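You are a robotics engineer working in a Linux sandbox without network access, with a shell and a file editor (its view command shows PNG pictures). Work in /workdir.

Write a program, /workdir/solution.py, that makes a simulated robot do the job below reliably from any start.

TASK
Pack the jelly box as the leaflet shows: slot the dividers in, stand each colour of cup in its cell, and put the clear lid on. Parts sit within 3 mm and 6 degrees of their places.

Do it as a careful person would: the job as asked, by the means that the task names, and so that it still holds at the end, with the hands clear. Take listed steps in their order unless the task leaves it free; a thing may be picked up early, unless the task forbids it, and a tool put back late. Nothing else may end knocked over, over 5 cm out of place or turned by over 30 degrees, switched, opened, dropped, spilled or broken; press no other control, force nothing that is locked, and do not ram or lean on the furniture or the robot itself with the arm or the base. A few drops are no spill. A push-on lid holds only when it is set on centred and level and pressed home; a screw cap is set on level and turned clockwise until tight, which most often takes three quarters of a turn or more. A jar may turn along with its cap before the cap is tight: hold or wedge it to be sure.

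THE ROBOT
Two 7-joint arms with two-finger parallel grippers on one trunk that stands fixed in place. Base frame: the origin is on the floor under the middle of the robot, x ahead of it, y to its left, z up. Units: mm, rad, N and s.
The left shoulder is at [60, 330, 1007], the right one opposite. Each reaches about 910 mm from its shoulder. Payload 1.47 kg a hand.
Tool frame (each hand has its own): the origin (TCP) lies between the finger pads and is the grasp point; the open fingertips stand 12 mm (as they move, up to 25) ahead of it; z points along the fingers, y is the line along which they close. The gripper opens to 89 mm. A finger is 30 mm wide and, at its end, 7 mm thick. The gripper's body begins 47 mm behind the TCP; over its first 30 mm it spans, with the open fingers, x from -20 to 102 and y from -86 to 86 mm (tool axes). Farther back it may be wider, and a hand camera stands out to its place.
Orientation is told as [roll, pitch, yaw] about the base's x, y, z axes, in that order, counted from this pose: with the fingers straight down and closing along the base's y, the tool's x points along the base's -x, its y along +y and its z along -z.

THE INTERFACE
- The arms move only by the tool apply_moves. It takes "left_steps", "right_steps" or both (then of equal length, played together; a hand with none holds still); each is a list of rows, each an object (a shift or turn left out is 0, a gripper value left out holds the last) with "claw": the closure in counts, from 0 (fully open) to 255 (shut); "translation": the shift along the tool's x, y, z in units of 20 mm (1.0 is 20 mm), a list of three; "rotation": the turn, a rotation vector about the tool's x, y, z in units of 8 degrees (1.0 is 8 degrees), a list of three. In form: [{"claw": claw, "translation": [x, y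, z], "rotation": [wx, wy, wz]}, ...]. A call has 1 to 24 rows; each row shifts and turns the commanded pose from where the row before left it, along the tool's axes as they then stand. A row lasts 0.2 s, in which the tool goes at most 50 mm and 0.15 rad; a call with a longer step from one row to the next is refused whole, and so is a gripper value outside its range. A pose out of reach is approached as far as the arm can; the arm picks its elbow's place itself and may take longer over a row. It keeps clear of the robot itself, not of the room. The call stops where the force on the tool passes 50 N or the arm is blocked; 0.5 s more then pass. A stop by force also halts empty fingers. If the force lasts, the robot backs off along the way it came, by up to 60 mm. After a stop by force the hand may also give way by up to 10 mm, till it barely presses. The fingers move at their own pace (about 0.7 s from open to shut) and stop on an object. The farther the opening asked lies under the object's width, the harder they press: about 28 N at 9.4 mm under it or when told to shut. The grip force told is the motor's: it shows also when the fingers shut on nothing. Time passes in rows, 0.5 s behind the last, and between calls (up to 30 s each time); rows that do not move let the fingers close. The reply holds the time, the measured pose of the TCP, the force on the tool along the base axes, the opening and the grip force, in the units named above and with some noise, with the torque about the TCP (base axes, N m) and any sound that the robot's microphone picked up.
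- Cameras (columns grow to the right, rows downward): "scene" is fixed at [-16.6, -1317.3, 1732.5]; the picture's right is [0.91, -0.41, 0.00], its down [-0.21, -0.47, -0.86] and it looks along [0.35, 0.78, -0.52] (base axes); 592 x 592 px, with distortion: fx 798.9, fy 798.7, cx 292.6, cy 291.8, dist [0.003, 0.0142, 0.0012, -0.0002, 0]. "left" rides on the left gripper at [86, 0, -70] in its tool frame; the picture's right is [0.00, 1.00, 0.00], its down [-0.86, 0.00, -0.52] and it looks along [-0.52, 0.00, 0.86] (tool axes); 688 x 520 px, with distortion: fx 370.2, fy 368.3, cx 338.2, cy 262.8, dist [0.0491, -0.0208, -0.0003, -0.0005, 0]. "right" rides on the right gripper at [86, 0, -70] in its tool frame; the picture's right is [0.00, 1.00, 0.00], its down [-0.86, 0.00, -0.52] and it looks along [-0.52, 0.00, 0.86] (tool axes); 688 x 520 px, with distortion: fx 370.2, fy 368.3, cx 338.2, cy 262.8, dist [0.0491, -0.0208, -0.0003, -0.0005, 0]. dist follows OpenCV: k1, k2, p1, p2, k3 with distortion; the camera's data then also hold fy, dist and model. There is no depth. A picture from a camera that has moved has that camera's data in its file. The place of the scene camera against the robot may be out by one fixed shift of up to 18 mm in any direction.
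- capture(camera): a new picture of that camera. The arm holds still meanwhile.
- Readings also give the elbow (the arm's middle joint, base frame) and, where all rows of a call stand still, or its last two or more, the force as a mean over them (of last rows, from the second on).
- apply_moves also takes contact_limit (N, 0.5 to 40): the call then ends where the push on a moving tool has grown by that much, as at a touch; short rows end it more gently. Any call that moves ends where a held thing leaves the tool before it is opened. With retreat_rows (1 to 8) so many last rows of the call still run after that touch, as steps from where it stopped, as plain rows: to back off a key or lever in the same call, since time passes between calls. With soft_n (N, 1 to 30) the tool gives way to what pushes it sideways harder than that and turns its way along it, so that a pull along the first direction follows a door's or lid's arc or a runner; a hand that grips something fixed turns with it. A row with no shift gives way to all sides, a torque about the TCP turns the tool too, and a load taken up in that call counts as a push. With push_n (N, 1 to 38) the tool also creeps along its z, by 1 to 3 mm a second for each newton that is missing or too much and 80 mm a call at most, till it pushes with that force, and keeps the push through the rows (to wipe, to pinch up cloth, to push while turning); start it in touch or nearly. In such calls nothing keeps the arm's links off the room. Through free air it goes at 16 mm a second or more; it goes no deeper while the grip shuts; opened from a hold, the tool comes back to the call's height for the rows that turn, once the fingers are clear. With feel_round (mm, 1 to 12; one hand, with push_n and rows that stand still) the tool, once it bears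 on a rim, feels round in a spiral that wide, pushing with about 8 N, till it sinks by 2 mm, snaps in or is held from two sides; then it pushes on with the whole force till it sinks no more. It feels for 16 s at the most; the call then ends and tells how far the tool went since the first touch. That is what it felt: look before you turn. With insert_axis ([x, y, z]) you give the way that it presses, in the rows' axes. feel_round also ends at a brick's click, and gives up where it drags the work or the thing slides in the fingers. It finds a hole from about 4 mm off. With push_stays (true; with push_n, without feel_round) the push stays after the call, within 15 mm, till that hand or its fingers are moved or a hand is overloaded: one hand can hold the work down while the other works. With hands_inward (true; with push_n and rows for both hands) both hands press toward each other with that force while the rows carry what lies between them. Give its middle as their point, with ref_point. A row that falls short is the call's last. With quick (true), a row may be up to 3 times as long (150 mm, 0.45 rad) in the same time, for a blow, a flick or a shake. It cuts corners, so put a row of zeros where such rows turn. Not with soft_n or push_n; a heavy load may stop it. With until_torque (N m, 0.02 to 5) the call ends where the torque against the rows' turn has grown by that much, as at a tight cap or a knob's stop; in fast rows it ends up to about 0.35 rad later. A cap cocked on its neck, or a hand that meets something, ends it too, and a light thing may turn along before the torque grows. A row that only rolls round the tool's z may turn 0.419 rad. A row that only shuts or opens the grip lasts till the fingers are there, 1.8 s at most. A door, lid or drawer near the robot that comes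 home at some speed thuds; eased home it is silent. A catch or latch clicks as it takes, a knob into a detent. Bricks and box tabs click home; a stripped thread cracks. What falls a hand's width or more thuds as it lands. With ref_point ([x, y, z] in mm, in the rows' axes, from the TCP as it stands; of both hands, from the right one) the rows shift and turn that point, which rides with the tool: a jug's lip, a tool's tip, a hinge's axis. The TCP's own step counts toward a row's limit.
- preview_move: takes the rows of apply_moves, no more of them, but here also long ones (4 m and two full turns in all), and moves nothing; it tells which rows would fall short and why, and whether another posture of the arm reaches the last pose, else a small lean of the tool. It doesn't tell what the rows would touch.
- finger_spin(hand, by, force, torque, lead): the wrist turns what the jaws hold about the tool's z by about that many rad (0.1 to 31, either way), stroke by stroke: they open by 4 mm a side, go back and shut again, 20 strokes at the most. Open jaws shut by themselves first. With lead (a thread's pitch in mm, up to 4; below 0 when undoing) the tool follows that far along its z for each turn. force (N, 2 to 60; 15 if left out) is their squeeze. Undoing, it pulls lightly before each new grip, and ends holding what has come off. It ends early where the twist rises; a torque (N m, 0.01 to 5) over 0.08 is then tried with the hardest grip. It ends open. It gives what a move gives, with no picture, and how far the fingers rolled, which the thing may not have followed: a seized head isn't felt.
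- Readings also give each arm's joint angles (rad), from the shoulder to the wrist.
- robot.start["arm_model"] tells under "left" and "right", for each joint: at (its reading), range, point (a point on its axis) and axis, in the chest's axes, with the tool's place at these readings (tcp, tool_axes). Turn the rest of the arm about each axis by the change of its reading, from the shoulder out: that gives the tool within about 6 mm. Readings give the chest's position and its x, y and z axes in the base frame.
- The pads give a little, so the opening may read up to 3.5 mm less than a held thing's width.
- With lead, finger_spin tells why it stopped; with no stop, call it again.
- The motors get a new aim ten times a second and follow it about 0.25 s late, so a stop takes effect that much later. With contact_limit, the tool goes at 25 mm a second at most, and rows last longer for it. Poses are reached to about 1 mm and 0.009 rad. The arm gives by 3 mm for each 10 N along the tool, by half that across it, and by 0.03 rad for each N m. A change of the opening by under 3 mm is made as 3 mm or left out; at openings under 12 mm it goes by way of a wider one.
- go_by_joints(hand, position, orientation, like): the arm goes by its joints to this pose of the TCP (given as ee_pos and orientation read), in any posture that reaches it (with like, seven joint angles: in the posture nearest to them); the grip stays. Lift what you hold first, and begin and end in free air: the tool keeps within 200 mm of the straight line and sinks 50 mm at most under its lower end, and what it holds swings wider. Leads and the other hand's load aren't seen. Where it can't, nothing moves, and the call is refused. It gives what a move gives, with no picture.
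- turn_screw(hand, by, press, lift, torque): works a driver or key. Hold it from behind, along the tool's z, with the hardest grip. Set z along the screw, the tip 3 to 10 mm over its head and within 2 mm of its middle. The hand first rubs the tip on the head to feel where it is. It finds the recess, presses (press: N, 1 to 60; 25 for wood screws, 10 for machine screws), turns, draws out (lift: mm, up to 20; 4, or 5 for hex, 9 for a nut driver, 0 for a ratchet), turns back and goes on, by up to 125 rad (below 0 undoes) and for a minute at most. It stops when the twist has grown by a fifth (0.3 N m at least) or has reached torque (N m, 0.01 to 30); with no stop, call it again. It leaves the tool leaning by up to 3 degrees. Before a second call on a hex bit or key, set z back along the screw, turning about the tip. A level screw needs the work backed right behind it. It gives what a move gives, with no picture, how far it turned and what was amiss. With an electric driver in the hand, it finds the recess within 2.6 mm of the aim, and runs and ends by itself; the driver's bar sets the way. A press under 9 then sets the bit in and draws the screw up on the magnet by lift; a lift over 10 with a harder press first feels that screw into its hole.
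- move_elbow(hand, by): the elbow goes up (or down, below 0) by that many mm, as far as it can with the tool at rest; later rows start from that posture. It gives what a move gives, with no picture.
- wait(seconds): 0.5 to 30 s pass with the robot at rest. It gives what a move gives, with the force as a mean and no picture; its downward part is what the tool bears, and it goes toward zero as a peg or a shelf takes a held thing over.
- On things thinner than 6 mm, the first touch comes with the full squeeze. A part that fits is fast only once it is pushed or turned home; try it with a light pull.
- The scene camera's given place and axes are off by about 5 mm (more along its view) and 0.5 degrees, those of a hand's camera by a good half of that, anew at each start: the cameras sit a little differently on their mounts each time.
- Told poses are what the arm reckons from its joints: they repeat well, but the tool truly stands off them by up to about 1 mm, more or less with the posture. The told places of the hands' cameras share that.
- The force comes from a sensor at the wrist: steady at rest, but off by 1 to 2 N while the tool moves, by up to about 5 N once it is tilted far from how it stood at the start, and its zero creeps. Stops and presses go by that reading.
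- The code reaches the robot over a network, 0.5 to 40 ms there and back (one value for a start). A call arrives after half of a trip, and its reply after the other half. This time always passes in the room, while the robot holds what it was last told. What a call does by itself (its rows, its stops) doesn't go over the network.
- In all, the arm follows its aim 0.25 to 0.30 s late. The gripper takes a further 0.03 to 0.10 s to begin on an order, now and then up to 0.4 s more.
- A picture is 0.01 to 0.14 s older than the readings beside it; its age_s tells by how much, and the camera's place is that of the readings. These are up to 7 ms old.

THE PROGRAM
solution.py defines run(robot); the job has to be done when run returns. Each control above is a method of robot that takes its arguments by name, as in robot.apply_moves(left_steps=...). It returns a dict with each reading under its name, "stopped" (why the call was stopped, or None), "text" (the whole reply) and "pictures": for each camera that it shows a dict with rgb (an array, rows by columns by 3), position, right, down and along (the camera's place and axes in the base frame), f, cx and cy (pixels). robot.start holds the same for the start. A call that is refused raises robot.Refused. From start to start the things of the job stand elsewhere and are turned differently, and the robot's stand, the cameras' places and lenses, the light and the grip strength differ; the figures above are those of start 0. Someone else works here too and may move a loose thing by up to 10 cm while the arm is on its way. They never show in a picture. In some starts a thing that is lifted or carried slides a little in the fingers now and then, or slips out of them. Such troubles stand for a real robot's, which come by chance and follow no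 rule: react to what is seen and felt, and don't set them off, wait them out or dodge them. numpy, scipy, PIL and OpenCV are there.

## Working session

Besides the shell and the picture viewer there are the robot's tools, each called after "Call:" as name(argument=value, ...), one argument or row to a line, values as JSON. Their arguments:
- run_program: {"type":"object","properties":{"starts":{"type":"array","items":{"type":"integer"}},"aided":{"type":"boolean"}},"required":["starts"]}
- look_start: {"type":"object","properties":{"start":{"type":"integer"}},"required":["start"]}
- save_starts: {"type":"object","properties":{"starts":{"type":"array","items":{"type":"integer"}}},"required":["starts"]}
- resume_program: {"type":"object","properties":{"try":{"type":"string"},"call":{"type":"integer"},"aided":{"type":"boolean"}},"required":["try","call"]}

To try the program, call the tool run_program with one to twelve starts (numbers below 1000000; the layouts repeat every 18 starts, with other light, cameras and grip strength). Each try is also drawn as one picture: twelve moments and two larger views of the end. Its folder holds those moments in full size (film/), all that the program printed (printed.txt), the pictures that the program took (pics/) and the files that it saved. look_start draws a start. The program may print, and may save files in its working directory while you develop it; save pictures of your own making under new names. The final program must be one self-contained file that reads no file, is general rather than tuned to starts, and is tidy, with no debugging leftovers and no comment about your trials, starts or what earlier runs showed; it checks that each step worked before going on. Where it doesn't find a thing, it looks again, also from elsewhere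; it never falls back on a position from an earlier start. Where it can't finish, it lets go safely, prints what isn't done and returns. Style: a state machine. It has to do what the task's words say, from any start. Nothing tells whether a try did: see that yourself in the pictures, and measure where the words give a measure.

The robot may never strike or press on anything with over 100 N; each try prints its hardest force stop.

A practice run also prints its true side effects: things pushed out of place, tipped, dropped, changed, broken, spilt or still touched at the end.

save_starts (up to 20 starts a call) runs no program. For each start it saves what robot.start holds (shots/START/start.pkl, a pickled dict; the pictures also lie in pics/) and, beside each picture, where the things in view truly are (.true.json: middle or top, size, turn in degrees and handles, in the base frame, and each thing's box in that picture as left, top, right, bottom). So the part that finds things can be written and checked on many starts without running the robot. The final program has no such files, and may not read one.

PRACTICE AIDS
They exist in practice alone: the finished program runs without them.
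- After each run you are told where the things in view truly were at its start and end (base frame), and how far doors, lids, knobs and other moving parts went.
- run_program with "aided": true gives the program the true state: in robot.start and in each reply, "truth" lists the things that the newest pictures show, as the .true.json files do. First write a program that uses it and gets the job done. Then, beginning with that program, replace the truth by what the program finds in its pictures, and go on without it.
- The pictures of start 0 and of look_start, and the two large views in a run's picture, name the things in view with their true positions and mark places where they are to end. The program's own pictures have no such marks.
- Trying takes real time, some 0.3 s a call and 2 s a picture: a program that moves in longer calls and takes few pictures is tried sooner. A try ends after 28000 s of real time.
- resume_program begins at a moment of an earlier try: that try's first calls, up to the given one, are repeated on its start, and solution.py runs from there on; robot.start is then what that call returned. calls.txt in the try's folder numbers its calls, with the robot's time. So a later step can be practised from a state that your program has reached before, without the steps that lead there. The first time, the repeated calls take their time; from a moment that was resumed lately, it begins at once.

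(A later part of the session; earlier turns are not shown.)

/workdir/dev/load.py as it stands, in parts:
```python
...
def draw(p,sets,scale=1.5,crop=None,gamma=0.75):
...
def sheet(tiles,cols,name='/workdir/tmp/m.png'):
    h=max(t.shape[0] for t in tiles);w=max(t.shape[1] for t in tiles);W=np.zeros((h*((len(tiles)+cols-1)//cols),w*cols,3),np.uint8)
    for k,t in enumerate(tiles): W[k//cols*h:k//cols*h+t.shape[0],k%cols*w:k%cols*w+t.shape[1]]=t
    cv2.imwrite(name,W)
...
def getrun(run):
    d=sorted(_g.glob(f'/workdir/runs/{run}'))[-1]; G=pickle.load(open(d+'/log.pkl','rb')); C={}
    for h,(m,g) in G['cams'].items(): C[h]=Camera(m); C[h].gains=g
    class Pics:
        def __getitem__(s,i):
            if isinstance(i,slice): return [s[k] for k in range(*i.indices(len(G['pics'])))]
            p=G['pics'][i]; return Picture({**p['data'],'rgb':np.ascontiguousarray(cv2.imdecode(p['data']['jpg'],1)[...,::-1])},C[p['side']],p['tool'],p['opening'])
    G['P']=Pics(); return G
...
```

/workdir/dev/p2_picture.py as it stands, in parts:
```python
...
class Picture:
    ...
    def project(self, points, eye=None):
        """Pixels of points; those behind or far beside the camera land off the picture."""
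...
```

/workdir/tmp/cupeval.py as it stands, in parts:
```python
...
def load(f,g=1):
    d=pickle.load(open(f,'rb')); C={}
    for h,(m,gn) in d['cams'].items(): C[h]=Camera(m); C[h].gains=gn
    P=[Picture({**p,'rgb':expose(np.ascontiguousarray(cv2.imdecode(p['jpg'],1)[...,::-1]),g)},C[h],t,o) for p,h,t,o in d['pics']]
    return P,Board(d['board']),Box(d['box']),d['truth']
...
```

```bash
cd /workdir; grep -n "DROP" runs/019_start113/log.txt; awk '/DROP/{f=1} f' runs/019_start113/log.txt | grep -v "== \(lift\|carry\|align\|let_go\|grasp\)" | cut -c1-200 | head -120; grep closer runs/019_start*/log.txt | cut -c1-200 | head -20
```

```text
163:532 DROP purple cup 0.75 [633.1 -23.3 894.3]
532 DROP purple cup 0.75 [633.1 -23.3 894.3]
534 DIP purple cup 32.00 0.20
534 SETBACK the purple cup has slipped out of the fingers 
534 == recover p74 cpu98
535 == survey p74 cpu98
608 == recognise p96 cpu100
608 box [np.float64(0.82), np.float64(0.82)]
608 [('red', 0, 1.0), ('gre', 0, 0.98), ('pur', 0, 0.96), ('gre', 0, 0.92), ('ora', 0, 0.81)]
608 [('pur', 0, 0.49)]
608 [('ora', 84, 0.84), ('ora', 0, 0.38), ('ora', 0, 0.36)]
608 [('red', 0, 0.98), ('red', 0, 0.59), ('red', 0, 0.43), ('red', 0, 0.41), ('red', 84, 0.34), ('red', 0, 0.31)]
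608 world lon[1.3 0.5 2.1] sho[ 0.6 -0.9  1.5] sho[ 2.4 -0.3 -1. ] sho[ 1.6 -0.6 -2. ] lid[-0.5 -1.9  0.7] red[ 3.  -3.  -0.1] gre[ 2.  -1.  -0.1] pur[ 2.   0.  -0.1] gre[ 0.   0.  -0.1] ora[ 0.  -1. 
608 == look_closer p96 cpu147
655 closer purple cup [668.  -28.  795.9] 0.43 [653. -22. 819.]
655 == choose p98 cpu148
655 == inspect p98 cpu149
671 fit purple cup p99 [144 144] [144 144] moved [-1.4  0.2 -0.3] [0. 0. 0.] err[ 0.6  0.2 -0.4] tilt 0/0
671 fit purple cup p99 [144 144] [144 144] moved [-0.  0. -0.] [0. 0. 0.] err[ 0.6  0.2 -0.4] tilt 0/0
671 seat purple cup [295.5  89.7  -4.4] [0. 0.]
674 fit purple cup p100 [144 144 144] [144 144 144] moved [-0.  -0.1 -0. ] [0. 0. 0.] err[ 0.5  0.1 -0.5] tilt 0/0
685 grip purple cup left cost 12 22 [-0.7  0.1 -0.3] 35.50 9.30 
693 held purple cup p101 [81] [81] moved [0.  0.5 0.2] [0. 0. 0.] err[-0.3  0.1  0.2] tilt 0/0
693 fit box p101 [154] [184] moved [ 0.9  0.9 -0. ] [0.  0.  0.2] err[ 0.2  0.1 -0.1] tilt 0/0 yaw0.0
696 held purple cup p102 [81] [81] moved [ 0.  0. -0.] [0. 0. 0.] err[-0.4 -0.4 -0.5] tilt 0/0
696 fit box p102 [113] [147] moved [-0.3  0.1 -0. ] [ 0.   0.  -0.1] err[ 0.1 -0.2 -0.1] tilt 0/0 yaw-0.0
696 == set_down p103 cpu152
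700 leg 20 [0.3 0.5]
704 leg 5 [ 0.1 -1.1]
704 down 5.80 [ 0.1 -1.1] [  1.4  -1.4   3.1  50.   10.  -30. ]
708 == verify p103 cpu152
714 fit box p104 [134] [163] moved [ 0.3 -0.  -0. ] [ 0.   0.  -0.1] err[ 1.1  0.1 -0.1] tilt 0/0 yaw-0.1
714 fit box p104 [122] [138] moved [ 0.4 -0.6 -0. ] [ 0.   0.  -0.4] err[ 1.7  0.5 -0.1] tilt 0/0 yaw-0.5
714 fit purple cup p104 [131 136] [144 144] moved [-0.7  0.   0.1] [0. 0. 0.] err[ 0.4 -0.3  0. ] tilt 0/0
714 seat purple cup [-1.3 -0.6  0.1] [0. 0.]
714 == choose p105 cpu153
714 == inspect p105 cpu154
722 fit green cup p106 [134 141] [144 144] moved [ 0.7  0.1 -0.3] [0. 0. 0.] err[ 0.7  0.1 -0.4] tilt 0/0
722 fit green cup p106 [134 141] [144 144] moved [-0.  0. -0.] [0. 0. 0.] err[ 0.7  0.1 -0.4] tilt 0/0
722 seat green cup [378.4  26.7  -4.4] [0. 0.]
725 fit green cup p107 [132 144 144] [144 144 144] moved [-0.1  0.1 -0.1] [0. 0. 0.] err[ 0.5  0.1 -0.5] tilt 0/0
736 grip green cup left cost 0 16 [-0.2 -0.  -0.6] 35.90 12.20 
744 held green cup p108 [81] [81] moved [-0.   0.4 -0.1] [0. 0. 0.] err[-0.3  0.4 -0.7] tilt 0/0
744 fit box p108 [154] [199] moved [0.7 0.8 0. ] [0.  0.  0.3] err[ 0.9  1.2 -0.1] tilt 0/0 yaw-0.2
746 held green cup p109 [65] [84] moved [-0.  -0.   4.7] [0. 0. 0.] err[ 0.7 -0.3 -0.5] tilt 1/3
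746 fit box p109 [160] [197] moved [ 0.1  0.2 -0. ] [0.  0.  0.1] err[ 0.7  1.3 -0.1] tilt 0/0 yaw-0.1
746 == set_down p110 cpu157
760 leg 20 [-1.   0.9]
2236 DIP green cup 33.50 4.90
2239 DIP green cup 33.10 3.30
2239 SETBACK the green cup has slipped out of the fingers 
2239 == recover p110 cpu161
2241 == survey p110 cpu161
2334 == recognise p134 cpu163
2334 box [np.float64(0.72), np.float64(0.72)]
2334 [('gre', 0, 0.94), ('red', 0, 0.93), ('ora', 0, 0.71)]
2334 [('pur', 0, 0.54)]
2334 [('gre', 0, 0.63), ('gre', 0, 0.32), ('gre', 0, 0.31)]
2334 [('ora', 84, 0.9), ('ora', 0, 0.52), ('ora', 0, 0.47), ('ora', 0, 0.33)]
2334 [('red', 0, 0.89), ('red', 84, 0.57), ('red', 84, 0.53), ('red', 0, 0.49), ('red', 84, 0.48), ('red', 0, 0.4), ('red', 0, 0.31)]
2334 world lon[ 2.4 -0.4  2.1] sho[ 1.1 -0.9  1.5] sho[ 2.6 -1.3 -1. ] sho[ 2.4 -1.6 -2. ] pur[ 2.3 -1.   0. ] lid[ 1.2 -2.2 -0.2] gre[ 1.  -1.  -0.1] red[ 2.  -3.  -0.1] ora[-1.  -1.  -0.1] gre[ 187.
2334 == look_closer p134 cpu209
2375 closer purple cup [659.  -19.  795.9] 0.55 [668.  -16.  795.9]
2375 == choose p136 cpu210
2375 == inspect p136 cpu210
2391 fit green cup p137 [143 144] [144 144] moved [-1.   1.3 -0.7] [0. 0. 0.] err[-0.   0.3 -0.8] tilt 0/0
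2391 fit green cup p137 [143 144] [144 144] moved [ 0.  -0.1  0.2] [0. 0. 0.] err[-0.   0.3 -0.6] tilt 0/0
2391 seat green cup [389.1 -48.5  -4.6] [0. 0.]
2394 fit green cup p138 [139 144 138] [144 144 144] moved [-0.1 -0.1  0.2] [0. 0. 0.] err[-0.1  0.1 -0.5] tilt 0/0
2405 grip green cup left cost 0 22 [-0.6  0.1  0.6] 35.90 10.10 
2412 held green cup p139 [81] [81] moved [-0.   0.4 -0.3] [0. 0. 0.] err[ 0.3  0.1 -0.2] tilt 0/0
2412 fit box p139 [159] [200] moved [ 1.3  1.3 -0. ] [ 0.   0.  -0.1] err[ 0.9  0.6 -0.1] tilt 0/0 yaw0.4
2415 held green cup p140 [72] [72] moved [ 0.  -0.  10.5] [0. 0. 0.] err[ 0.3  0.6 -0.2] tilt 1/0
2415 fit box p140 [156] [195] moved [ 0.2  0.2 -0. ] [0.  0.  0.2] err[ 0.8  0.8 -0.1] tilt 0/0 yaw0.6
2415 == set_down p141 cpu213
3118 leg 20 [18.7 -3.8]
3118 down 39.80 [18.7 -3.8] [  -1.    -0.3   -5.6   70.  -230.     0. ]
3118 caught at [-51.3 -14.8   0. ] nudge [-1.  -0.3  0. ]
3121 held green cup p141 [64] [64] moved [0.  0.1 6.7] [0. 0. 0.] err[-0.4  0.7 -0.6] tilt 1/1
3121 fit box p141 [149] [185] moved [-2.7 -3.7 -0. ] [0.  0.  0.5] err[ 0.5  1.2 -0.1] tilt 0/0 yaw0.1
3123 held green cup p142 [54] [54] moved [ 0.  -0.   4.8] [0. 0. 0.] err[ 0.5 -0.1 -0. ] tilt 0/0
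3123 fit box p142 [119] [175] moved [ 0.4 -0.2 -0. ] [0. 0. 0.] err[ 0.6  1.6 -0.1] tilt 0/0 yaw0.1
3123 == set_down p143 cpu215
3437 leg 20 [-0.3 -8.8]
3437 down 32.30 [-0.3 -8.8] [   0.     1.    -5.3  100.  -220.    20. ]
3437 caught at [-41.5 -12.4   0. ] nudge [-1.9 -0.6  0. ]
3440 held green cup p143 [22] [24] moved [-0.  -0.5 13.7] [0. 0. 0.] err[ 1.2 -1.1  1.2] tilt 0/3
3440 fit box p143 [83] [167] moved [-1.  -1.2 -0. ] [0.  0.  0.2] err[ 0.9  6.6 -0.1] tilt 0/0 yaw0.3
3440 SETBACK the green cup can't be set down as it is held 
3440 == recover p144 cpu217
3442 == set_down p144 cpu217
3450 leg 20 [-0.3  0.7]
3452 leg 5 [ 0.6 -0. ]
3454 down -9.20 [-0.1 -0.9] None
3458 == choose p144 cpu218
3458 == inspect p144 cpu218
3466 fit green cup p145 [32 44] [144 144] moved [ 3.6 10.7  6.2] [0. 0. 0.] err[-9.4 -1.5 40.7] tilt 0/0
3466 refound 0.60 0.00
3466 fit green cup p145 [135 143] [144 144] moved [ 1.6  0.4 -0.6] [0. 0. 0.] err[ 0.2  1.1 -0.7] tilt 0/0
3466 seat green cup [391.3 -47.9  -4.6] [0. 0.]
3469 fit green cup p146 [127 142 133] [144 144 144] moved [ 0.1  0.  -0.1] [0. 0. 0.] err[ 0.4  1.1 -0.7] tilt 0/0
3480 grip green cup left cost 12 26 [-0.3 -0.1 -0.1] 35.90 12.00 
3486 held green cup p147 [80] [81] moved [ 0.   0.3 -3.1] [0. 0. 0.] err[ 0.2 -0.  -0.9] tilt 0/1
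3486 fit box p147 [147] [212] moved [-1. -0. -0.] [0. 0. 0.] err[ 0.9  5.7 -0.1] tilt 0/0 yaw0.3
3489 held green cup p148 [78] [81] moved [-0.   0.1  0.3] [0. 0. 0.] err[ 1.  1. -1.] tilt 0/0
3489 fit box p148 [144] [213] moved [-0.  -0.2 -0. ] [0. 0. 0.] err[ 1.1  5.6 -0.1] tilt 0/0 yaw0.3
3489 == set_down p149 cpu220
4241 leg 20 [12.9  4.8]
4356 leg 5 [20.   6.2]
5640 down -7.50 [ 4.7 -2.4] [  -0.7   -0.2   -7.4 -100.  -190.     0. ]
5644 == verify p149 cpu225
5652 fit box p150 [4] [137] moved [-0.5 -1.4 -0. ] [ 0.   0.  -0.6] err[34.5 39.2 -0.1] tilt 0/0 yaw-3.3
5652 fit box p150 [1] [181] moved [-0.  -0.5 -0. ] [0.  0.  0.2] err[33.7 39.7 -0.1] tilt 0/0 yaw-2.4
5652 SETBACK the box is not where it was 
5652 == recover p151 cpu226
5652 == survey p151 cpu226
5728 == recognise p175 cpu227
5728 box [np.float64(0.04), np.float64(0.71)]
5728 [('red', 0, 1.0), ('ora', 0, 0.71)]
5728 [('pur', 84, 0.62)]
5728 [('gre', 180, 0.64), ('gre', 0, 0.5), ('gre', 0, 0.37)]
runs/019_start113/log.txt:170 == look_closer p38 cpu82
runs/019_start113/log.txt:213 closer orange cup [856.4 309.3 783. ] 0.46 [871.4 309.3 782.9]
runs/019_start113/log.txt:220 closer orange cup [551. 422. 776.] 0.60 [548. 422. 776.]
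runs/019_start113/log.txt:608 == look_closer p96 cpu147
runs/019_start113/log.txt:655 closer purple cup [668.  -28.  795.9] 0.43 [653. -22. 819.]
runs/019_start113/log.txt:2334 == look_closer p134 cpu209
runs/019_start113/log.txt:2375 closer purple cup [659.  -19.  795.9] 0.55 [668.  -16.  795.9]
runs/019_start113/log.txt:5728 == look_closer p175 cpu263
runs/019_start113/log.txt:5766 closer green cup [ 890.  -106.   782.9] 0.18 [ 887.  -100.   782.9]
runs/019_start113/log.txt:5779 closer green cup [ 908.  -214.   782.9] 0.30 [ 905.  -211.   782.9]
runs/019_start113/log.txt:5796 closer green cup [884.  119.  782.9] 0.14 [878.  113.  782.9]
runs/019_start113/log.txt:5807 closer green cup [ 875.  -196.   782.9] 0.15 [ 878.  -196.   782.9]
runs/019_start113/log.txt:5910 == look_closer p205 cpu351
runs/019_start113/log.txt:5961 closer green cup [ 890.  -100.   782.9] 0.18 [ 890.  -109.   782.9]
runs/019_start113/log.txt:5970 closer green cup [ 896.  -106.   782.9] 0.13 [ 902.  -103.   782.9]
runs/019_start113/log.txt:5988 closer green cup [ 908.  -241.   782.9] 0.00 [ 899.  -253.   782.9]
runs/019_start113/log.txt:5995 closer green cup [ 893.  -115.   782.9] 0.17 [ 887.  -100.   782.9]
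runs/019_start113/log.txt:6003 closer green cup [ 905.  -214.   782.9] 0.18 [ 905.  -211.   782.9]
runs/019_start113/log.txt:6010 closer green cup [ 860.  -199.   782.9] 0.13 [ 875.  -193.   782.9]
runs/019_start113/log.txt:6138 == look_closer p241 cpu433
```

View /workdir/runs/019_start113/film.png

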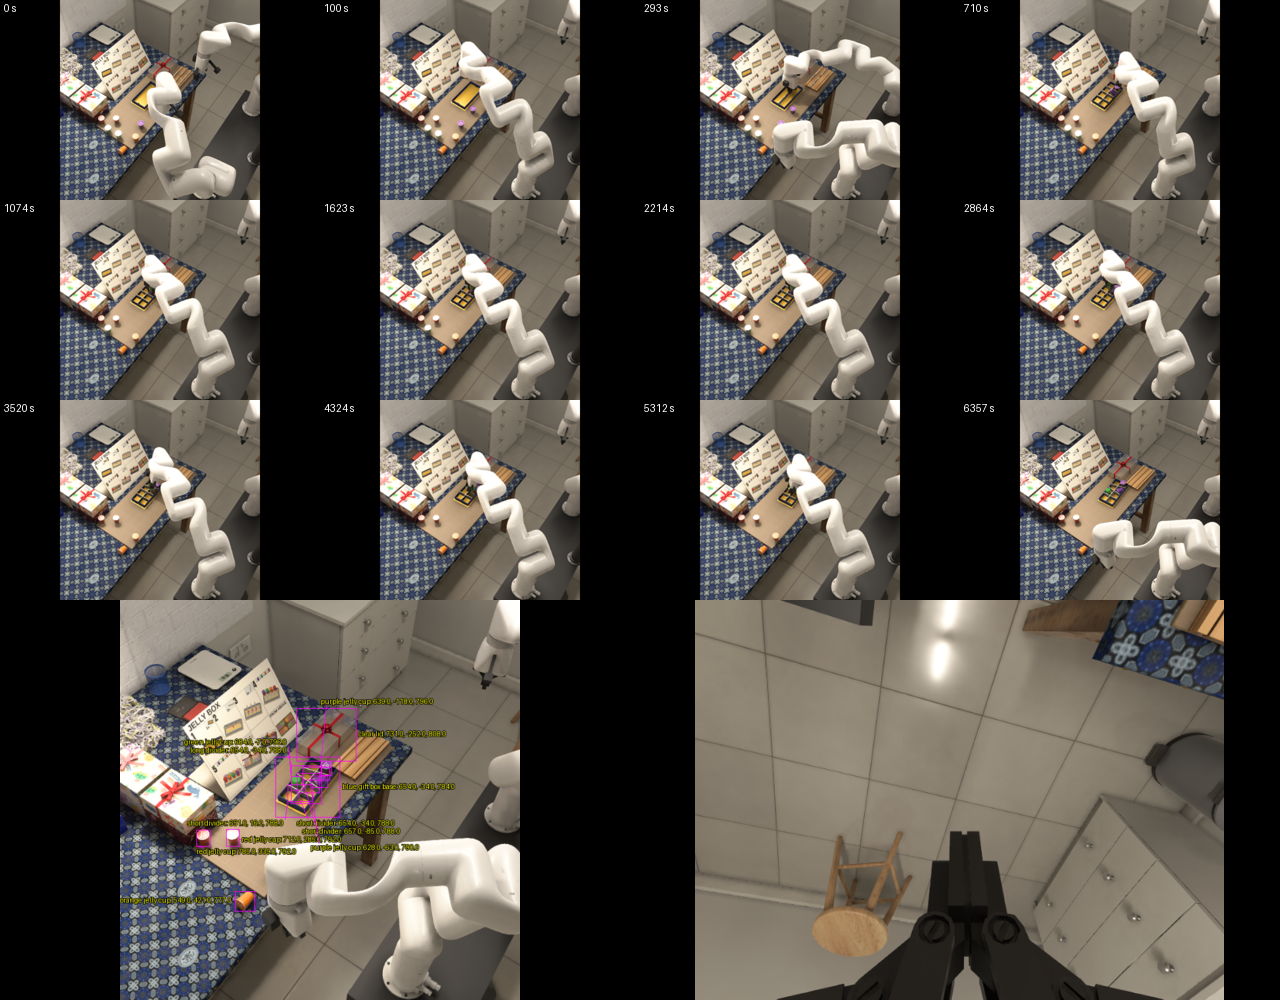

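```bash
cd /workdir; awk '/DROP red cup 0.75/{f=1} f' runs/019_start39/log.txt | grep -v "== \(lift\|carry\|align\|let_go\|grasp\|choose\|set_down\|verify\)\|fit box\|leg \|held " | cut -c1-170 | head -75
```

```text
994 DROP red cup 0.75 [390.7 151.4 896.6]
997 DIP red cup 32.40 0.00
997 SETBACK the red cup has slipped out of the fingers 
997 == recover p148 cpu204
998 == survey p148 cpu204
1077 == recognise p172 cpu206
1077 box [np.float64(0.75), np.float64(0.75)]
1077 [('red', 0, 1.0), ('ora', 0, 0.99)]
1077 [('pur', 84, 0.77)]
1077 [('gre', 84, 0.91), ('gre', 0, 0.41), ('gre', 0, 0.33)]
1077 [('red', 84, 0.82), ('red', 84, 0.52), ('red', 84, 0.51), ('red', 0, 0.36), ('red', 0, 0.33)]
1077 world lon[-0.8 -0.2  0.4] sho[ 0.  -1.1 -0.3] sho[-0.4 -0.6  0.5] sho[ 0.  -1.1  0.6] pur[ 0.2 -1.1 -0.3] gre[-0.1 -0.5 -0. ] ora[-0.5 -0.7 -0.1] lid[-1.1 -1.6 -0.7]
1077 == look_closer p172 cpu254
1077 == inspect p172 cpu255
1124 fit red cup p173 [140 133] [144 144] moved [-1.1  1.6 -0.6] [0. 0. 0.] err[-0.1 -0.4 -0.4] tilt 0/0
1124 fit red cup p173 [141 133] [144 144] moved [ 0.  -0.  -0.1] [0. 0. 0.] err[-0.1 -0.5 -0.5] tilt 0/0
1124 seat red cup [ -21.9 -414.1   -4.7] [0. 0.]
1127 fit red cup p174 [144 134 139] [144 144 144] moved [0.1 0.1 0.5] [0. 0. 0.] err[ 0.  -0.4  0. ] tilt 0/0
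1139 grip red cup left cost 12 26 [0.6 0.4 0.3] 36.40 9.60 
1164 down 0.30 [-0.2 -0.7] [ -0.7   0.6   3.3 -40.  -30.   10. ]
1174 fit red cup p178 [127 143] [144 144] moved [ 0.7 -0.4 -0.4] [0. 0. 0.] err[-0.4 -0.4 -0.2] tilt 0/0
1174 seat red cup [-0.4  0.9 -0.4] [0. 0.]
1174 == inspect p179 cpu259
1183 fit orange cup p180 [144 144] [144 144] moved [ 1.3  1.7 -0.6] [0. 0. 0.] err[ 0.3 -0.3 -0.4] tilt 0/0
1183 fit orange cup p180 [144 144] [144 144] moved [-0.   0.  -0.1] [0. 0. 0.] err[ 0.3 -0.3 -0.5] tilt 0/0
1183 seat orange cup [ 151.6 -268.8   -4.7] [0. 0.]
1185 fit orange cup p181 [144 144 140] [144 144 144] moved [ 0.1 -0.   0.1] [0. 0. 0.] err[ 0.3 -0.3 -0.3] tilt 0/0
1196 grip orange cup left cost 0 12 [ 0.1 -0.3 -0. ] 35.60 9.50 
1217 down 0.20 [0.5 0.3] [ -0.1   0.5   2.5 -10.   80.    0. ]
1226 fit orange cup p185 [144 144] [144 144] moved [ 0.6 -0.3 -0.9] [0. 0. 0.] err[ 0.3  0.5 -0.7] tilt 0/0
1226 seat orange cup [-0.3 -0.5 -0.9] [0. 0.]
1226 == inspect p186 cpu266
1239 fit purple cup p187 [71 56] [80 80] moved [-0.3  1.6 -1. ] [-1.5  1.1  0.1] err[-0.6  0.  -0.5] tilt 85/84
1239 fit purple cup p187 [52 58] [76 80] moved [-0.6 -0.2  0.4] [ 0.2 -0.6 -0. ] err[-0.5  0.3  0.1] tilt 84/84
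1243 fit purple cup p188 [57 58 98] [ 76  80 144] moved [ 0.7  0.1 -0.9] [ 0.8 -1.1 -0.1] err[-0.5 -0.4 -0.6] tilt 83/84
1254 grip purple cup left cost 40 49 [ 0.5  0.6 -0.6] 36.00 7.80 
1273 down -0.30 [0.3 0.2] [ -0.1   0.    3.5 -20.   40.   10. ]
1277 == inspect p189 cpu270
1286 fit purple cup p190 [129 132] [144 144] moved [ 0.6  0.9 -0.1] [0. 0. 0.] err[0.1 0.1 0.1] tilt 0/0
1286 fit purple cup p190 [129 132] [144 144] moved [-0. -0. -0.] [0. 0. 0.] err[0.1 0.1 0.1] tilt 0/0
1286 seat purple cup [  63.9 -179.3   -4.1] [0. 0.]
1288 fit purple cup p191 [128 128 138] [144 144 144] moved [ 0.2 -0.1 -0.3] [0. 0. 0.] err[ 0.2 -0.1 -0.2] tilt 0/0
1299 grip purple cup left cost 0 12 [-0.1  0.3  0.3] 36.00 8.50 
1304 DROP purple cup 0.75 [414.9 159.  895.2]
1306 DIP purple cup 32.40 0.10
1306 SETBACK the purple cup has slipped out of the fingers 
1306 == recover p192 cpu271
1307 == survey p192 cpu271
1387 == recognise p214 cpu273
1387 box [np.float64(0.62), np.float64(0.62)]
1387 []
1387 [('pur', 84, 0.55)]
1387 [('gre', 84, 0.88), ('gre', 0, 0.43), ('gre', 0, 0.33), ('gre', 0, 0.33)]
1387 [('red', 84, 0.86), ('red', 84, 0.42), ('red', 0, 0.41), ('red', 84, 0.4), ('red', 0, 0.39), ('red', 0, 0.38)]
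1387 world lon[-0.9 -0.8  0.4] sho[-1.2 -1.8 -0.3] sho[-0.6 -1.2  0.5] sho[-0.1 -1.6  0.6] pur[-0.1 -1.8 -0.3] gre[-0.3 -1.1 -0. ] ora[-0.7 -1.3 -0.1] red[-0.9 -1.7 -0.2]
1387 == look_closer p214 cpu315
1428 closer purple cup [401.  119.  789.3] 0.47 [401.  119.  789.3]
1428 == inspect p216 cpu322
1451 fit green cup p217 [50 54] [76 80] moved [-0.6  1.2  1.1] [ 0.4  0.2 -0. ] err[ 0.  -0.2 -0. ] tilt 84/84
1451 fit green cup p217 [51 54] [76 80] moved [-0.2 -0.   0.1] [ 0.  0. -0.] err[-0.  -0.2  0.2] tilt 84/84
1456 fit green cup p218 [ 50  53 146] [ 76  80 224] moved [0.1 0.  0. ] [ 0.1 -0.3 -0. ] err[-0.  -0.2  0. ] tilt 84/84
1467 grip green cup right cost 40 52 [-0.2  0.3 -0.3] 35.60 8.80 
1493 down -0.80 [ 0.6 -0.2] [  0.5  -0.1   3.2  30.  -70.   20. ]
1497 == inspect p219 cpu328
1512 fit green cup p220 [144 144] [144 144] moved [-1.1 -0.1 -0.4] [0. 0. 0.] err[-0.4 -0.  -0.2] tilt 0/0
1512 fit green cup p220 [144 144] [144 144] moved [ 0.  0. -0.] [0. 0. 0.] err[-0.4 -0.  -0.2] tilt 0/0
1512 seat green cup [ 165.6 -144.9   -4.4] [0. 0.]
1515 fit green cup p221 [141 144 143] [144 144 144] moved [-0.  -0.1 -0.1] [0. 0. 0.] err[-0.5  0.1 -0.3] tilt 0/0
1526 grip green cup left cost 0 16 [ 0.1 -0.2  0.4] 36.40 10.40 
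1546 down 0.00 [ 0.8 -0.3] [ -0.7  -0.2   2.6  60.  -20.    0. ]
1556 fit green cup p225 [127 142] [144 144] moved [-0.5  0.4 -0.8] [0. 0. 0.] err[-0.6 -0.4 -0.6] tilt 0/0
1556 seat green cup [ 0.  -0.2 -0.8] [0. 0.]
1556 == inspect p226 cpu335
1568 fit red cup p227 [59 37] [80 80] moved [ 0.4 -0.8  0.5] [-0.6  0.4  0.1] err[-0.  -0.2 -1. ] tilt 84/84
1568 fit red cup p227 [57 42] [80 80] moved [ 0.2  0.2 -0. ] [ 0.7  0.5 -0.1] err[-0.2 -0.  -1.2] tilt 85/84
```

```bash
cd /workdir && awk '/DROP purple/{f=1} f' runs/019_start44/log.txt | grep -v "== \(lift\|carry\|align\|let_go\|grasp\|choose\|set_down\|verify\|inspect\)\|fit box\|leg \|held " | cut -c1-150 | awk 'NR<32'; echo ...; awk '/DROP orange/{f=1} f' runs/019_start44/log.txt | grep -v "== \(lift\|carry\|align\|let_go\|grasp\|choose\|set_down\|verify\|inspect\)\|fit box\|leg \|held " | cut -c1-150 | awk 'NR<50'; head -32 runs/019_start39/log.txt | cut -c1-220
```

```text
467 DROP purple cup 0.75 [529.2  14.8 894.3]
470 DIP purple cup 32.30 0.00
470 SETBACK the purple cup has slipped out of the fingers 
470 == recover p69 cpu68
471 == survey p69 cpu68
544 == recognise p91 cpu70
544 box [np.float64(0.88), np.float64(0.88)]
544 [('ora', 0, 1.0), ('red', 0, 1.0), ('gre', 0, 1.0), ('red', 0, 1.0), ('gre', 0, 1.0), ('ora', 0, 1.0), ('pur', 0, 0.89), ('pur', 0, 0.83)]
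544 world lon[-0.1  0.1 -0.5] sho[ 0.5 -1.3  0.2] sho[-0.1 -0.4  0. ] sho[-0.7 -0.2 -0.4] lid[-0.2 -0.6 -0.8] ora[ 1.   0.  -0.1] red[ 0.   0.  -0.1] 
544 == look_closer p91 cpu94
579 fit purple cup p92 [139 122] [144 144] moved [-0.6  0.9 -0.9] [0. 0. 0.] err[-0.6 -0.1 -1. ] tilt 0/0
579 fit purple cup p92 [139 122] [144 144] moved [0.  0.  0.1] [0. 0. 0.] err[-0.6 -0.1 -0.9] tilt 0/0
579 seat purple cup [39.9  6.2 -0.8] [0. 0.]
581 fit purple cup p93 [132 124 125] [144 144 144] moved [-0.1 -0.3  0.2] [0. 0. 0.] err[-0.7 -0.4 -0.7] tilt 0/0
592 grip purple cup left cost 0 11 [ 0.5 -0.1  0.4] 36.10 9.80 
610 down -0.20 [-0.6 -0. ] [  0.1   0.1   2.7  10.   60.  -10. ]
620 fit purple cup p97 [134 131] [144 144] moved [-0.4 -0.3 -0.5] [0. 0. 0.] err[-0.1 -0.1 -0.5] tilt 0/0
620 seat purple cup [-0.9  0.3 -0.5] [0. 0.]
631 fit green cup p99 [139 139] [144 144] moved [-1.2  0.9 -0.7] [0. 0. 0.] err[-0.2 -0.1 -0.8] tilt 0/0
631 fit green cup p99 [140 139] [144 144] moved [0.  0.  0.1] [0. 0. 0.] err[-0.2 -0.  -0.7] tilt 0/0
631 seat green cup [228.5  45.9  -4.7] [0. 0.]
633 fit green cup p100 [141 140 135] [144 144 144] moved [-0.   0.1 -0.1] [0. 0. 0.] err[-0.2  0.  -0.8] tilt 0/0
644 grip green cup left cost 0 12 [-0.2  0.4 -0.6] 36.10 10.10 
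665 down -0.10 [ 0.1 -0.1] [ -0.4   0.2   2.9 -50.  -10.   10. ]
676 fit green cup p104 [133 138] [144 144] moved [-0.2  0.6 -0.2] [0. 0. 0.] err[ 0.1 -0.4 -0.3] tilt 0/0
676 seat green cup [ 0.3  0.2 -0.2] [0. 0.]
683 fit orange cup p106 [123 144] [144 144] moved [-1.2  0.3  0. ] [0. 0. 0.] err[-0.2  0.3 -0. ] tilt 0/0
683 fit orange cup p106 [122 144] [144 144] moved [-0.   0.   0.1] [0. 0. 0.] err[-0.3  0.3  0. ] tilt 0/0
683 seat orange cup [-130.6   93.4   -3.9] [0. 0.]
686 fit orange cup p107 [128 143 142] [144 144 144] moved [-0.  -0.1 -0.2] [0. 0. 0.] err[-0.3  0.3 -0.2] tilt 0/0
697 grip orange cup left cost 0 12 [-0.2 -0.7 -0.8] 36.10 8.00 
...
1019 DROP orange cup 0.75 [633.8 122.6 894.8]
1022 DIP orange cup 31.70 0.00
1022 SETBACK the orange cup has slipped out of the fingers 
1022 == recover p156 cpu145
1023 == survey p156 cpu145
1108 == recognise p180 cpu147
1108 box [np.float64(0.76), np.float64(0.76)]
1108 [('gre', 0, 1.0), ('pur', 0, 0.99)]
1108 [('ora', 84, 0.71), ('ora', 0, 0.35), ('ora', 0, 0.34), ('ora', 0, 0.33)]
1108 world lon[ 0.2  0.9 -0.5] sho[ 0.9 -0.5  0.2] sho[ 0.2 -0.6  0. ] sho[-0.4 -0.4 -0.4] pur[ 0.4 -1.1 -0.5] gre[ 0.7 -0.4 -0.3] ora[ 0.5 -0.5 -0.9]
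1108 == look_closer p180 cpu180
1149 fit green cup p181 [143 142] [144 144] moved [ 1.2  1.  -0.7] [0. 0. 0.] err[ 0.2  0.  -0.7] tilt 0/0
1149 fit green cup p181 [143 142] [144 144] moved [ 0.  -0.   0.1] [0. 0. 0.] err[ 0.2 -0.  -0.6] tilt 0/0
1149 seat green cup [196.7 188.1  -4.5] [0. 0.]
1152 fit green cup p182 [139 142 141] [144 144 144] moved [-0.1  0.1  0.1] [0. 0. 0.] err[ 0.1  0.  -0.5] tilt 0/0
1162 grip green cup left cost 0 12 [0.4 0.3 0.6] 36.30 9.90 
1185 down 0.40 [ 0.6 -0.5] [0.1 0.  3.3 0.  0.  0. ]
1194 fit green cup p186 [135 139] [144 144] moved [-0.   0.9 -0.7] [0. 0. 0.] err[ 0.1  0.  -0.7] tilt 0/0
1194 seat green cup [-0.7  0.1 -0.7] [0. 0.]
1204 fit purple cup p188 [140 139] [144 144] moved [-1.1 -1.1 -0.5] [0. 0. 0.] err[-0.1 -0.1 -0.6] tilt 0/0
1204 fit purple cup p188 [140 135] [144 144] moved [0.  0.  0.2] [0. 0. 0.] err[-0.1 -0.1 -0.4] tilt 0/0
1204 seat purple cup [219.1 169.3  -4.3] [0. 0.]
1207 fit purple cup p189 [139 138 131] [144 144 144] moved [-0.1  0.1 -0.1] [0. 0. 0.] err[-0.2  0.1 -0.5] tilt 0/0
1218 grip purple cup left cost 0 15 [ 0.  -0.1  0.7] 36.30 9.10 
1238 down -0.00 [ 0.1 -0.3] [ 0.3  0.   2.4 30.  40.   0. ]
1248 fit purple cup p193 [134 139] [144 144] moved [-0.3  1.  -1. ] [0. 0. 0.] err[-0.   0.2 -1.1] tilt 0/0
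1248 seat purple cup [-0.9 -0.1 -1. ] [0. 0.]
1263 fit orange cup p195 [54 57] [76 80] moved [ 0.4 -0.2 -1.8] [ 2.2 -1.9 -0.3] err[-0.7 -0.2 -1.6] tilt 82/84
1263 fit orange cup p195 [56 60] [76 80] moved [-0.3  0.   0.2] [-0.1 -0.6  0. ] err[-0.6 -0.2 -1.2] tilt 82/84
1276 fit orange cup p196 [53 58 41] [76 80 58] moved [-0.8  0.   0.4] [ 1.4 -0.7 -0.2] err[-0.3 -0.1 -0.4] tilt 81/84
1286 grip orange cup left cost 60 75 [-0.2  0.   0.3] 36.10 9.50 
1303 down 1.50 [-0.1  0.4] [  0.9   0.1   3.2 -30.  -30.   10. ]
1323 fit orange cup p198 [60 33] [80 80] moved [0.7 0.5 0.4] [ 0.6 -0.  -0.1] err[-0.5  0.4 -1.7] tilt 84/84
1323 fit orange cup p198 [62 33] [80 80] moved [ 0.2 -0.   0. ] [ 0.2  0.1 -0. ] err[-0.5  0.4 -1.8] tilt 84/84
1328 fit orange cup p199 [70 35 52] [80 80 78] moved [ 0.4 -0.2 -0.1] [-0.6 -0.2  0.1] err[-0.5  0.2 -2.2] tilt 84/84
1338 grip orange cup left cost 40 53 [ 0.7 -0.  -0.6] 36.10 8.70 
1355 down -0.40 [-0.4 -0.3] [-0.7 -0.2  3.1 20.  20.  10. ]
1375 fit orange cup p201 [55 36] [80 80] moved [ 0.6  0.4 -0.2] [ 0.  -0.1 -0. ] err[-1.   0.9 -1.6] tilt 84/84
1375 fit orange cup p201 [51 35] [76 80] moved [0.2 0.  0. ] [ 0.5 -1.1 -0.1] err[-1.   1.  -1.7] tilt 83/84
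1379 fit orange cup p202 [51 36 50] [80 80 78] moved [-0.3 -0.2  0.4] [ 0.1 -1.7 -0. ] err[-0.5  1.1 -1.4] tilt 81/84
1390 grip orange cup left cost 40 52 [-0.1 -0.5  0.2] 36.10 8.40 
1406 down 0.60 [0.7 0.3] [ -1.1   0.2   3.  -40.    0.    0. ]
1426 fit orange cup p204 [50 35] [76 80] moved [ 1.   0.8 -1.8] [ 0.7 -0.7 -0.1] err[-0.5  0.5 -2.1] tilt 83/84
1426 fit orange cup p204 [48 40] [80 80] moved [-0.1 -0.1  0.4] [ 0.3 -1.8 -0. ] err[-0.2  0.6 -2. ] tilt 82/84
1431 fit orange cup p205 [48 42 53] [80 80 78] moved [-0.7 -0.4  0.1] [-0.9 -0.3  0.1] err[ 0.1  0.3 -1.3] tilt 81/84
1442 grip orange cup left cost 40 51 [-0.4 -0.3 -0.4] 36.10 8.30 
1458 down 0.20 [ 0.4 -0.1] [ -0.5   0.3   3.  -50.   10.    0. ]
1479 fit orange cup p207 [55 39] [80 80] moved [ 0.5 -0.9 -1.4] [-1.6  0.5  0.2] err[-0.3 -0.8 -1.6] tilt 85/84
1479 fit orange cup p207 [50 39] [76 80] moved [-0.6 -0.  -0.2] [ 0.2 -1.9 -0. ] err[-0.5 -0.9 -1.1] tilt 83/84
0 == survey p0 cpu1
79 == find_table p24 cpu3
79 table 765.50 [437.2  52.1 765.5] 0.65
79 == calibrate_cameras p24 cpu16
118 cal [439.   52.7 769.7] [0.9 1.  1.  0.9 1.  1.  1. ] [ 0.1 -1.8 -0.5]
130 touch True 773.20 [-0.1  0.2  0. ]
132 cal [438.9  52.7 769.2] [0.9 0.9 1.  0.9 0.9 1.  0.9] [ 0.2 -0.3  0.3]
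167 cal [439.   51.9 769.2] [0.9 1.  1.  1.  0.9 1.  1. ] [-0.2  3.1 -4.7]
167 == recognise p38 cpu25
167 box [np.float64(0.85), np.float64(0.84)]
167 sho [0.85, 0.59, 0.73, 1.0]
167 sho [0.85, 0.36, 0.73, 0.88]
167 sho [0.85, 0.42, 0.73, 0.85]
167 lon [0.2, 0.2]
167 in place l 0.07
167 dropped l False 0.40 0.50
167 off flat 24.35
167 dropped l True 0.20 0.19
167 [('gre', 0, 1.0), ('red', 0, 1.0), ('red', 0, 1.0), ('ora', 0, 1.0), ('pur', 0, 0.99), ('ora', 0, 0.99), ('pur', 0, 0.91)]
167 [('gre', 84, 0.91), ('gre', 0, 0.43), ('gre', 0, 0.36)]
167 world lid[-0.9 -1.6 -1.1] sho[-1.1 -1.5  0.8] sho[-0.6 -1.4  0.4] sho[-36.9   6.9   0.4] gre[ 1.  -2.   0.2] red[ 1.  -1.   0.2] red[ 1.  -2.   0.2] ora[ 0.  -1.   0.2] pur[ 2.  -1.   0.2] ora[-1.   1.   0.2] pur[ 0.
167 == look_closer p38 cpu72
216 closer green cup [705.  358.9 783. ] 0.00 [711.  373.9 783.2]
224 closer green cup [320.  215.  776.3] 0.77 [320.  215.  776.3]
224 == choose p42 cpu87
224 SETBACK not found: long divider 
224 == recover p42 cpu87
224 == survey p42 cpu87
312 == recognise p64 cpu89
312 box [np.float64(0.68), np.float64(0.68)]
312 sho [0.9, 0.69, 0.96, 0.96]
312 sho [0.9, 0.62, 0.97, 0.95]
```

```bash
cd /workdir && cat > tmp/d1.py <<'EOF'
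exec(open('/workdir/dev/load.py').read())
T=[]
for run,ids in (('019_start113',(74,96,97,110,134,135,151)),('019_start39',(192,214,215,260)),('019_start44',(68,69,91,156))):
    G=getrun(run)
    for i in ids:
        tr=[t for p in G['pics'][i:i+1] for t in p['truth']]
        print(run,i,[(t['name'][:3],t['centre'],t['tilt'],t['yaw']) for t in tr if 'purple' in t['name'] or 'short' in t['name']])
    for i in {'019_start113':(96,97,134,135),'019_start39':(214,215)}.get(run,()):
        p=G['P'][i]; u=np.clip(p.project(np.array([[653,-22,800.] if '113' in run else [400,120,800.]]))[0].astype(int),130,p.size-130)
        T.append(draw(p,[],1.5,(u[0]-130,u[1]-130,u[0]+130,u[1]+130)))
print(tr[5])
sheet(T,3)
EOF
python3 tmp/d1.py
```

```text
019_start113 74 [('sho', [674.0, 10.0, 788.0], 0, 0.0), ('sho', [675.0, 61.0, 788.0], 0, -1.0), ('sho', [675.0, -41.0, 788.0], 1, 1.0), ('pur', [650.0, -23.0, 805.0], 46, -115.0), ('pur', [561.0, 230.0, 792.0], 0, -70.0)]
019_start113 96 [('sho', [674.0, 10.0, 788.0], 0, 0.0), ('sho', [675.0, 61.0, 788.0], 0, -1.0), ('sho', [675.0, -41.0, 788.0], 1, 1.0), ('pur', [650.0, -23.0, 805.0], 46, -115.0), ('pur', [561.0, 230.0, 792.0], 0, -70.0)]
019_start113 97 [('sho', [674.0, 10.0, 788.0], 0, 0.0), ('sho', [675.0, 61.0, 788.0], 0, -1.0), ('sho', [675.0, -41.0, 788.0], 1, 1.0), ('pur', [650.0, -23.0, 805.0], 46, -115.0), ('pur', [561.0, 230.0, 792.0], 0, -70.0)]
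019_start113 110 [('sho', [681.0, 9.0, 788.0], 0, 0.0), ('sho', [681.0, 59.0, 788.0], 0, 0.0), ('sho', [682.0, -42.0, 788.0], 0, 1.0), ('pur', [656.0, -16.0, 800.0], 34, -112.0), ('pur', [657.0, -68.0, 796.0], 0, -86.0)]
019_start113 134 [('sho', [681.0, 9.0, 788.0], 0, 0.0), ('sho', [681.0, 59.0, 788.0], 0, 0.0), ('sho', [682.0, -42.0, 788.0], 0, 1.0), ('pur', [656.0, -16.0, 800.0], 34, -112.0), ('pur', [657.0, -68.0, 796.0], 0, -86.0)]
019_start113 135 [('sho', [681.0, 9.0, 788.0], 0, 0.0), ('sho', [681.0, 59.0, 788.0], 0, 0.0), ('sho', [682.0, -42.0, 788.0], 0, 1.0), ('pur', [656.0, -16.0, 800.0], 34, -112.0), ('pur', [657.0, -68.0, 796.0], 0, -86.0)]
019_start113 151 [('sho', [654.0, -34.0, 788.0], 0, -5.0), ('sho', [651.0, 16.0, 788.0], 0, 3.0), ('sho', [657.0, -85.0, 788.0], 0, 14.0), ('pur', [628.0, -63.0, 790.0], 84, 168.0), ('pur', [639.0, -118.0, 796.0], 0, -89.0)]
019_start39 192 [('sho', [481.0, 22.0, 788.0], 1, -126.0), ('sho', [440.0, 51.0, 788.0], 0, -126.0), ('sho', [399.0, 81.0, 788.0], 0, -126.0), ('pur', [398.0, 119.0, 802.0], 129, -51.0), ('pur', [486.0, -14.0, 796.0], 0, 71.0)]
019_start39 214 [('sho', [481.0, 22.0, 788.0], 1, -126.0), ('sho', [440.0, 51.0, 788.0], 0, -126.0), ('sho', [399.0, 81.0, 788.0], 0, -126.0), ('pur', [398.0, 119.0, 802.0], 129, -51.0), ('pur', [486.0, -14.0, 796.0], 0, 71.0)]
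019_start39 215 [('sho', [481.0, 22.0, 788.0], 1, -126.0), ('sho', [440.0, 51.0, 788.0], 0, -126.0), ('sho', [399.0, 81.0, 788.0], 0, -126.0), ('pur', [398.0, 119.0, 802.0], 129, -51.0), ('pur', [486.0, -14.0, 796.0], 0, 71.0)]
019_start39 260 [('sho', [481.0, 22.0, 788.0], 1, -126.0), ('sho', [440.0, 51.0, 788.0], 0, -126.0), ('sho', [399.0, 81.0, 788.0], 0, -126.0), ('pur', [396.0, 121.0, 802.0], 131, -50.0), ('pur', [486.0, -14.0, 796.0], 0, 71.0)]
019_start44 68 [('sho', [576.0, 110.0, 788.0], 0, 0.0), ('sho', [576.0, 60.0, 788.0], 0, 0.0), ('sho', [576.0, 9.0, 788.0], 0, 0.0), ('pur', [433.0, 355.0, 792.0], 0, 156.0), ('pur', [460.0, 92.0, 792.0], 0, 41.0)]
019_start44 69 [('sho', [576.0, 111.0, 788.0], 0, 0.0), ('sho', [576.0, 60.0, 788.0], 0, 0.0), ('sho', [576.0, 9.0, 788.0], 0, 14.0), ('pur', [433.0, 355.0, 792.0], 0, 156.0), ('pur', [545.0, 24.0, 796.0], 0, 96.0)]
019_start44 91 [('sho', [576.0, 111.0, 788.0], 0, 0.0), ('sho', [576.0, 60.0, 788.0], 0, 0.0), ('sho', [576.0, 9.0, 788.0], 0, 14.0), ('pur', [433.0, 355.0, 792.0], 0, 156.0), ('pur', [545.0, 24.0, 796.0], 0, 96.0)]
019_start44 156 [('sho', [576.0, 110.0, 788.0], 0, -13.0), ('sho', [576.0, 60.0, 788.0], 0, 0.0), ('sho', [576.0, 9.0, 788.0], 0, 12.0), ('pur', [433.0, 355.0, 792.0], 0, 156.0), ('pur', [550.0, -16.0, 796.0], 0, 96.0)]
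{'name': 'red jelly cup', 'centre': [551.0, 135.0, 796.0], 'size': [37.0, 37.0, 46.0], 'yaw': -147.0, 'tilt': 0, 'foot_top_z': [773.0, 819.0]}
```

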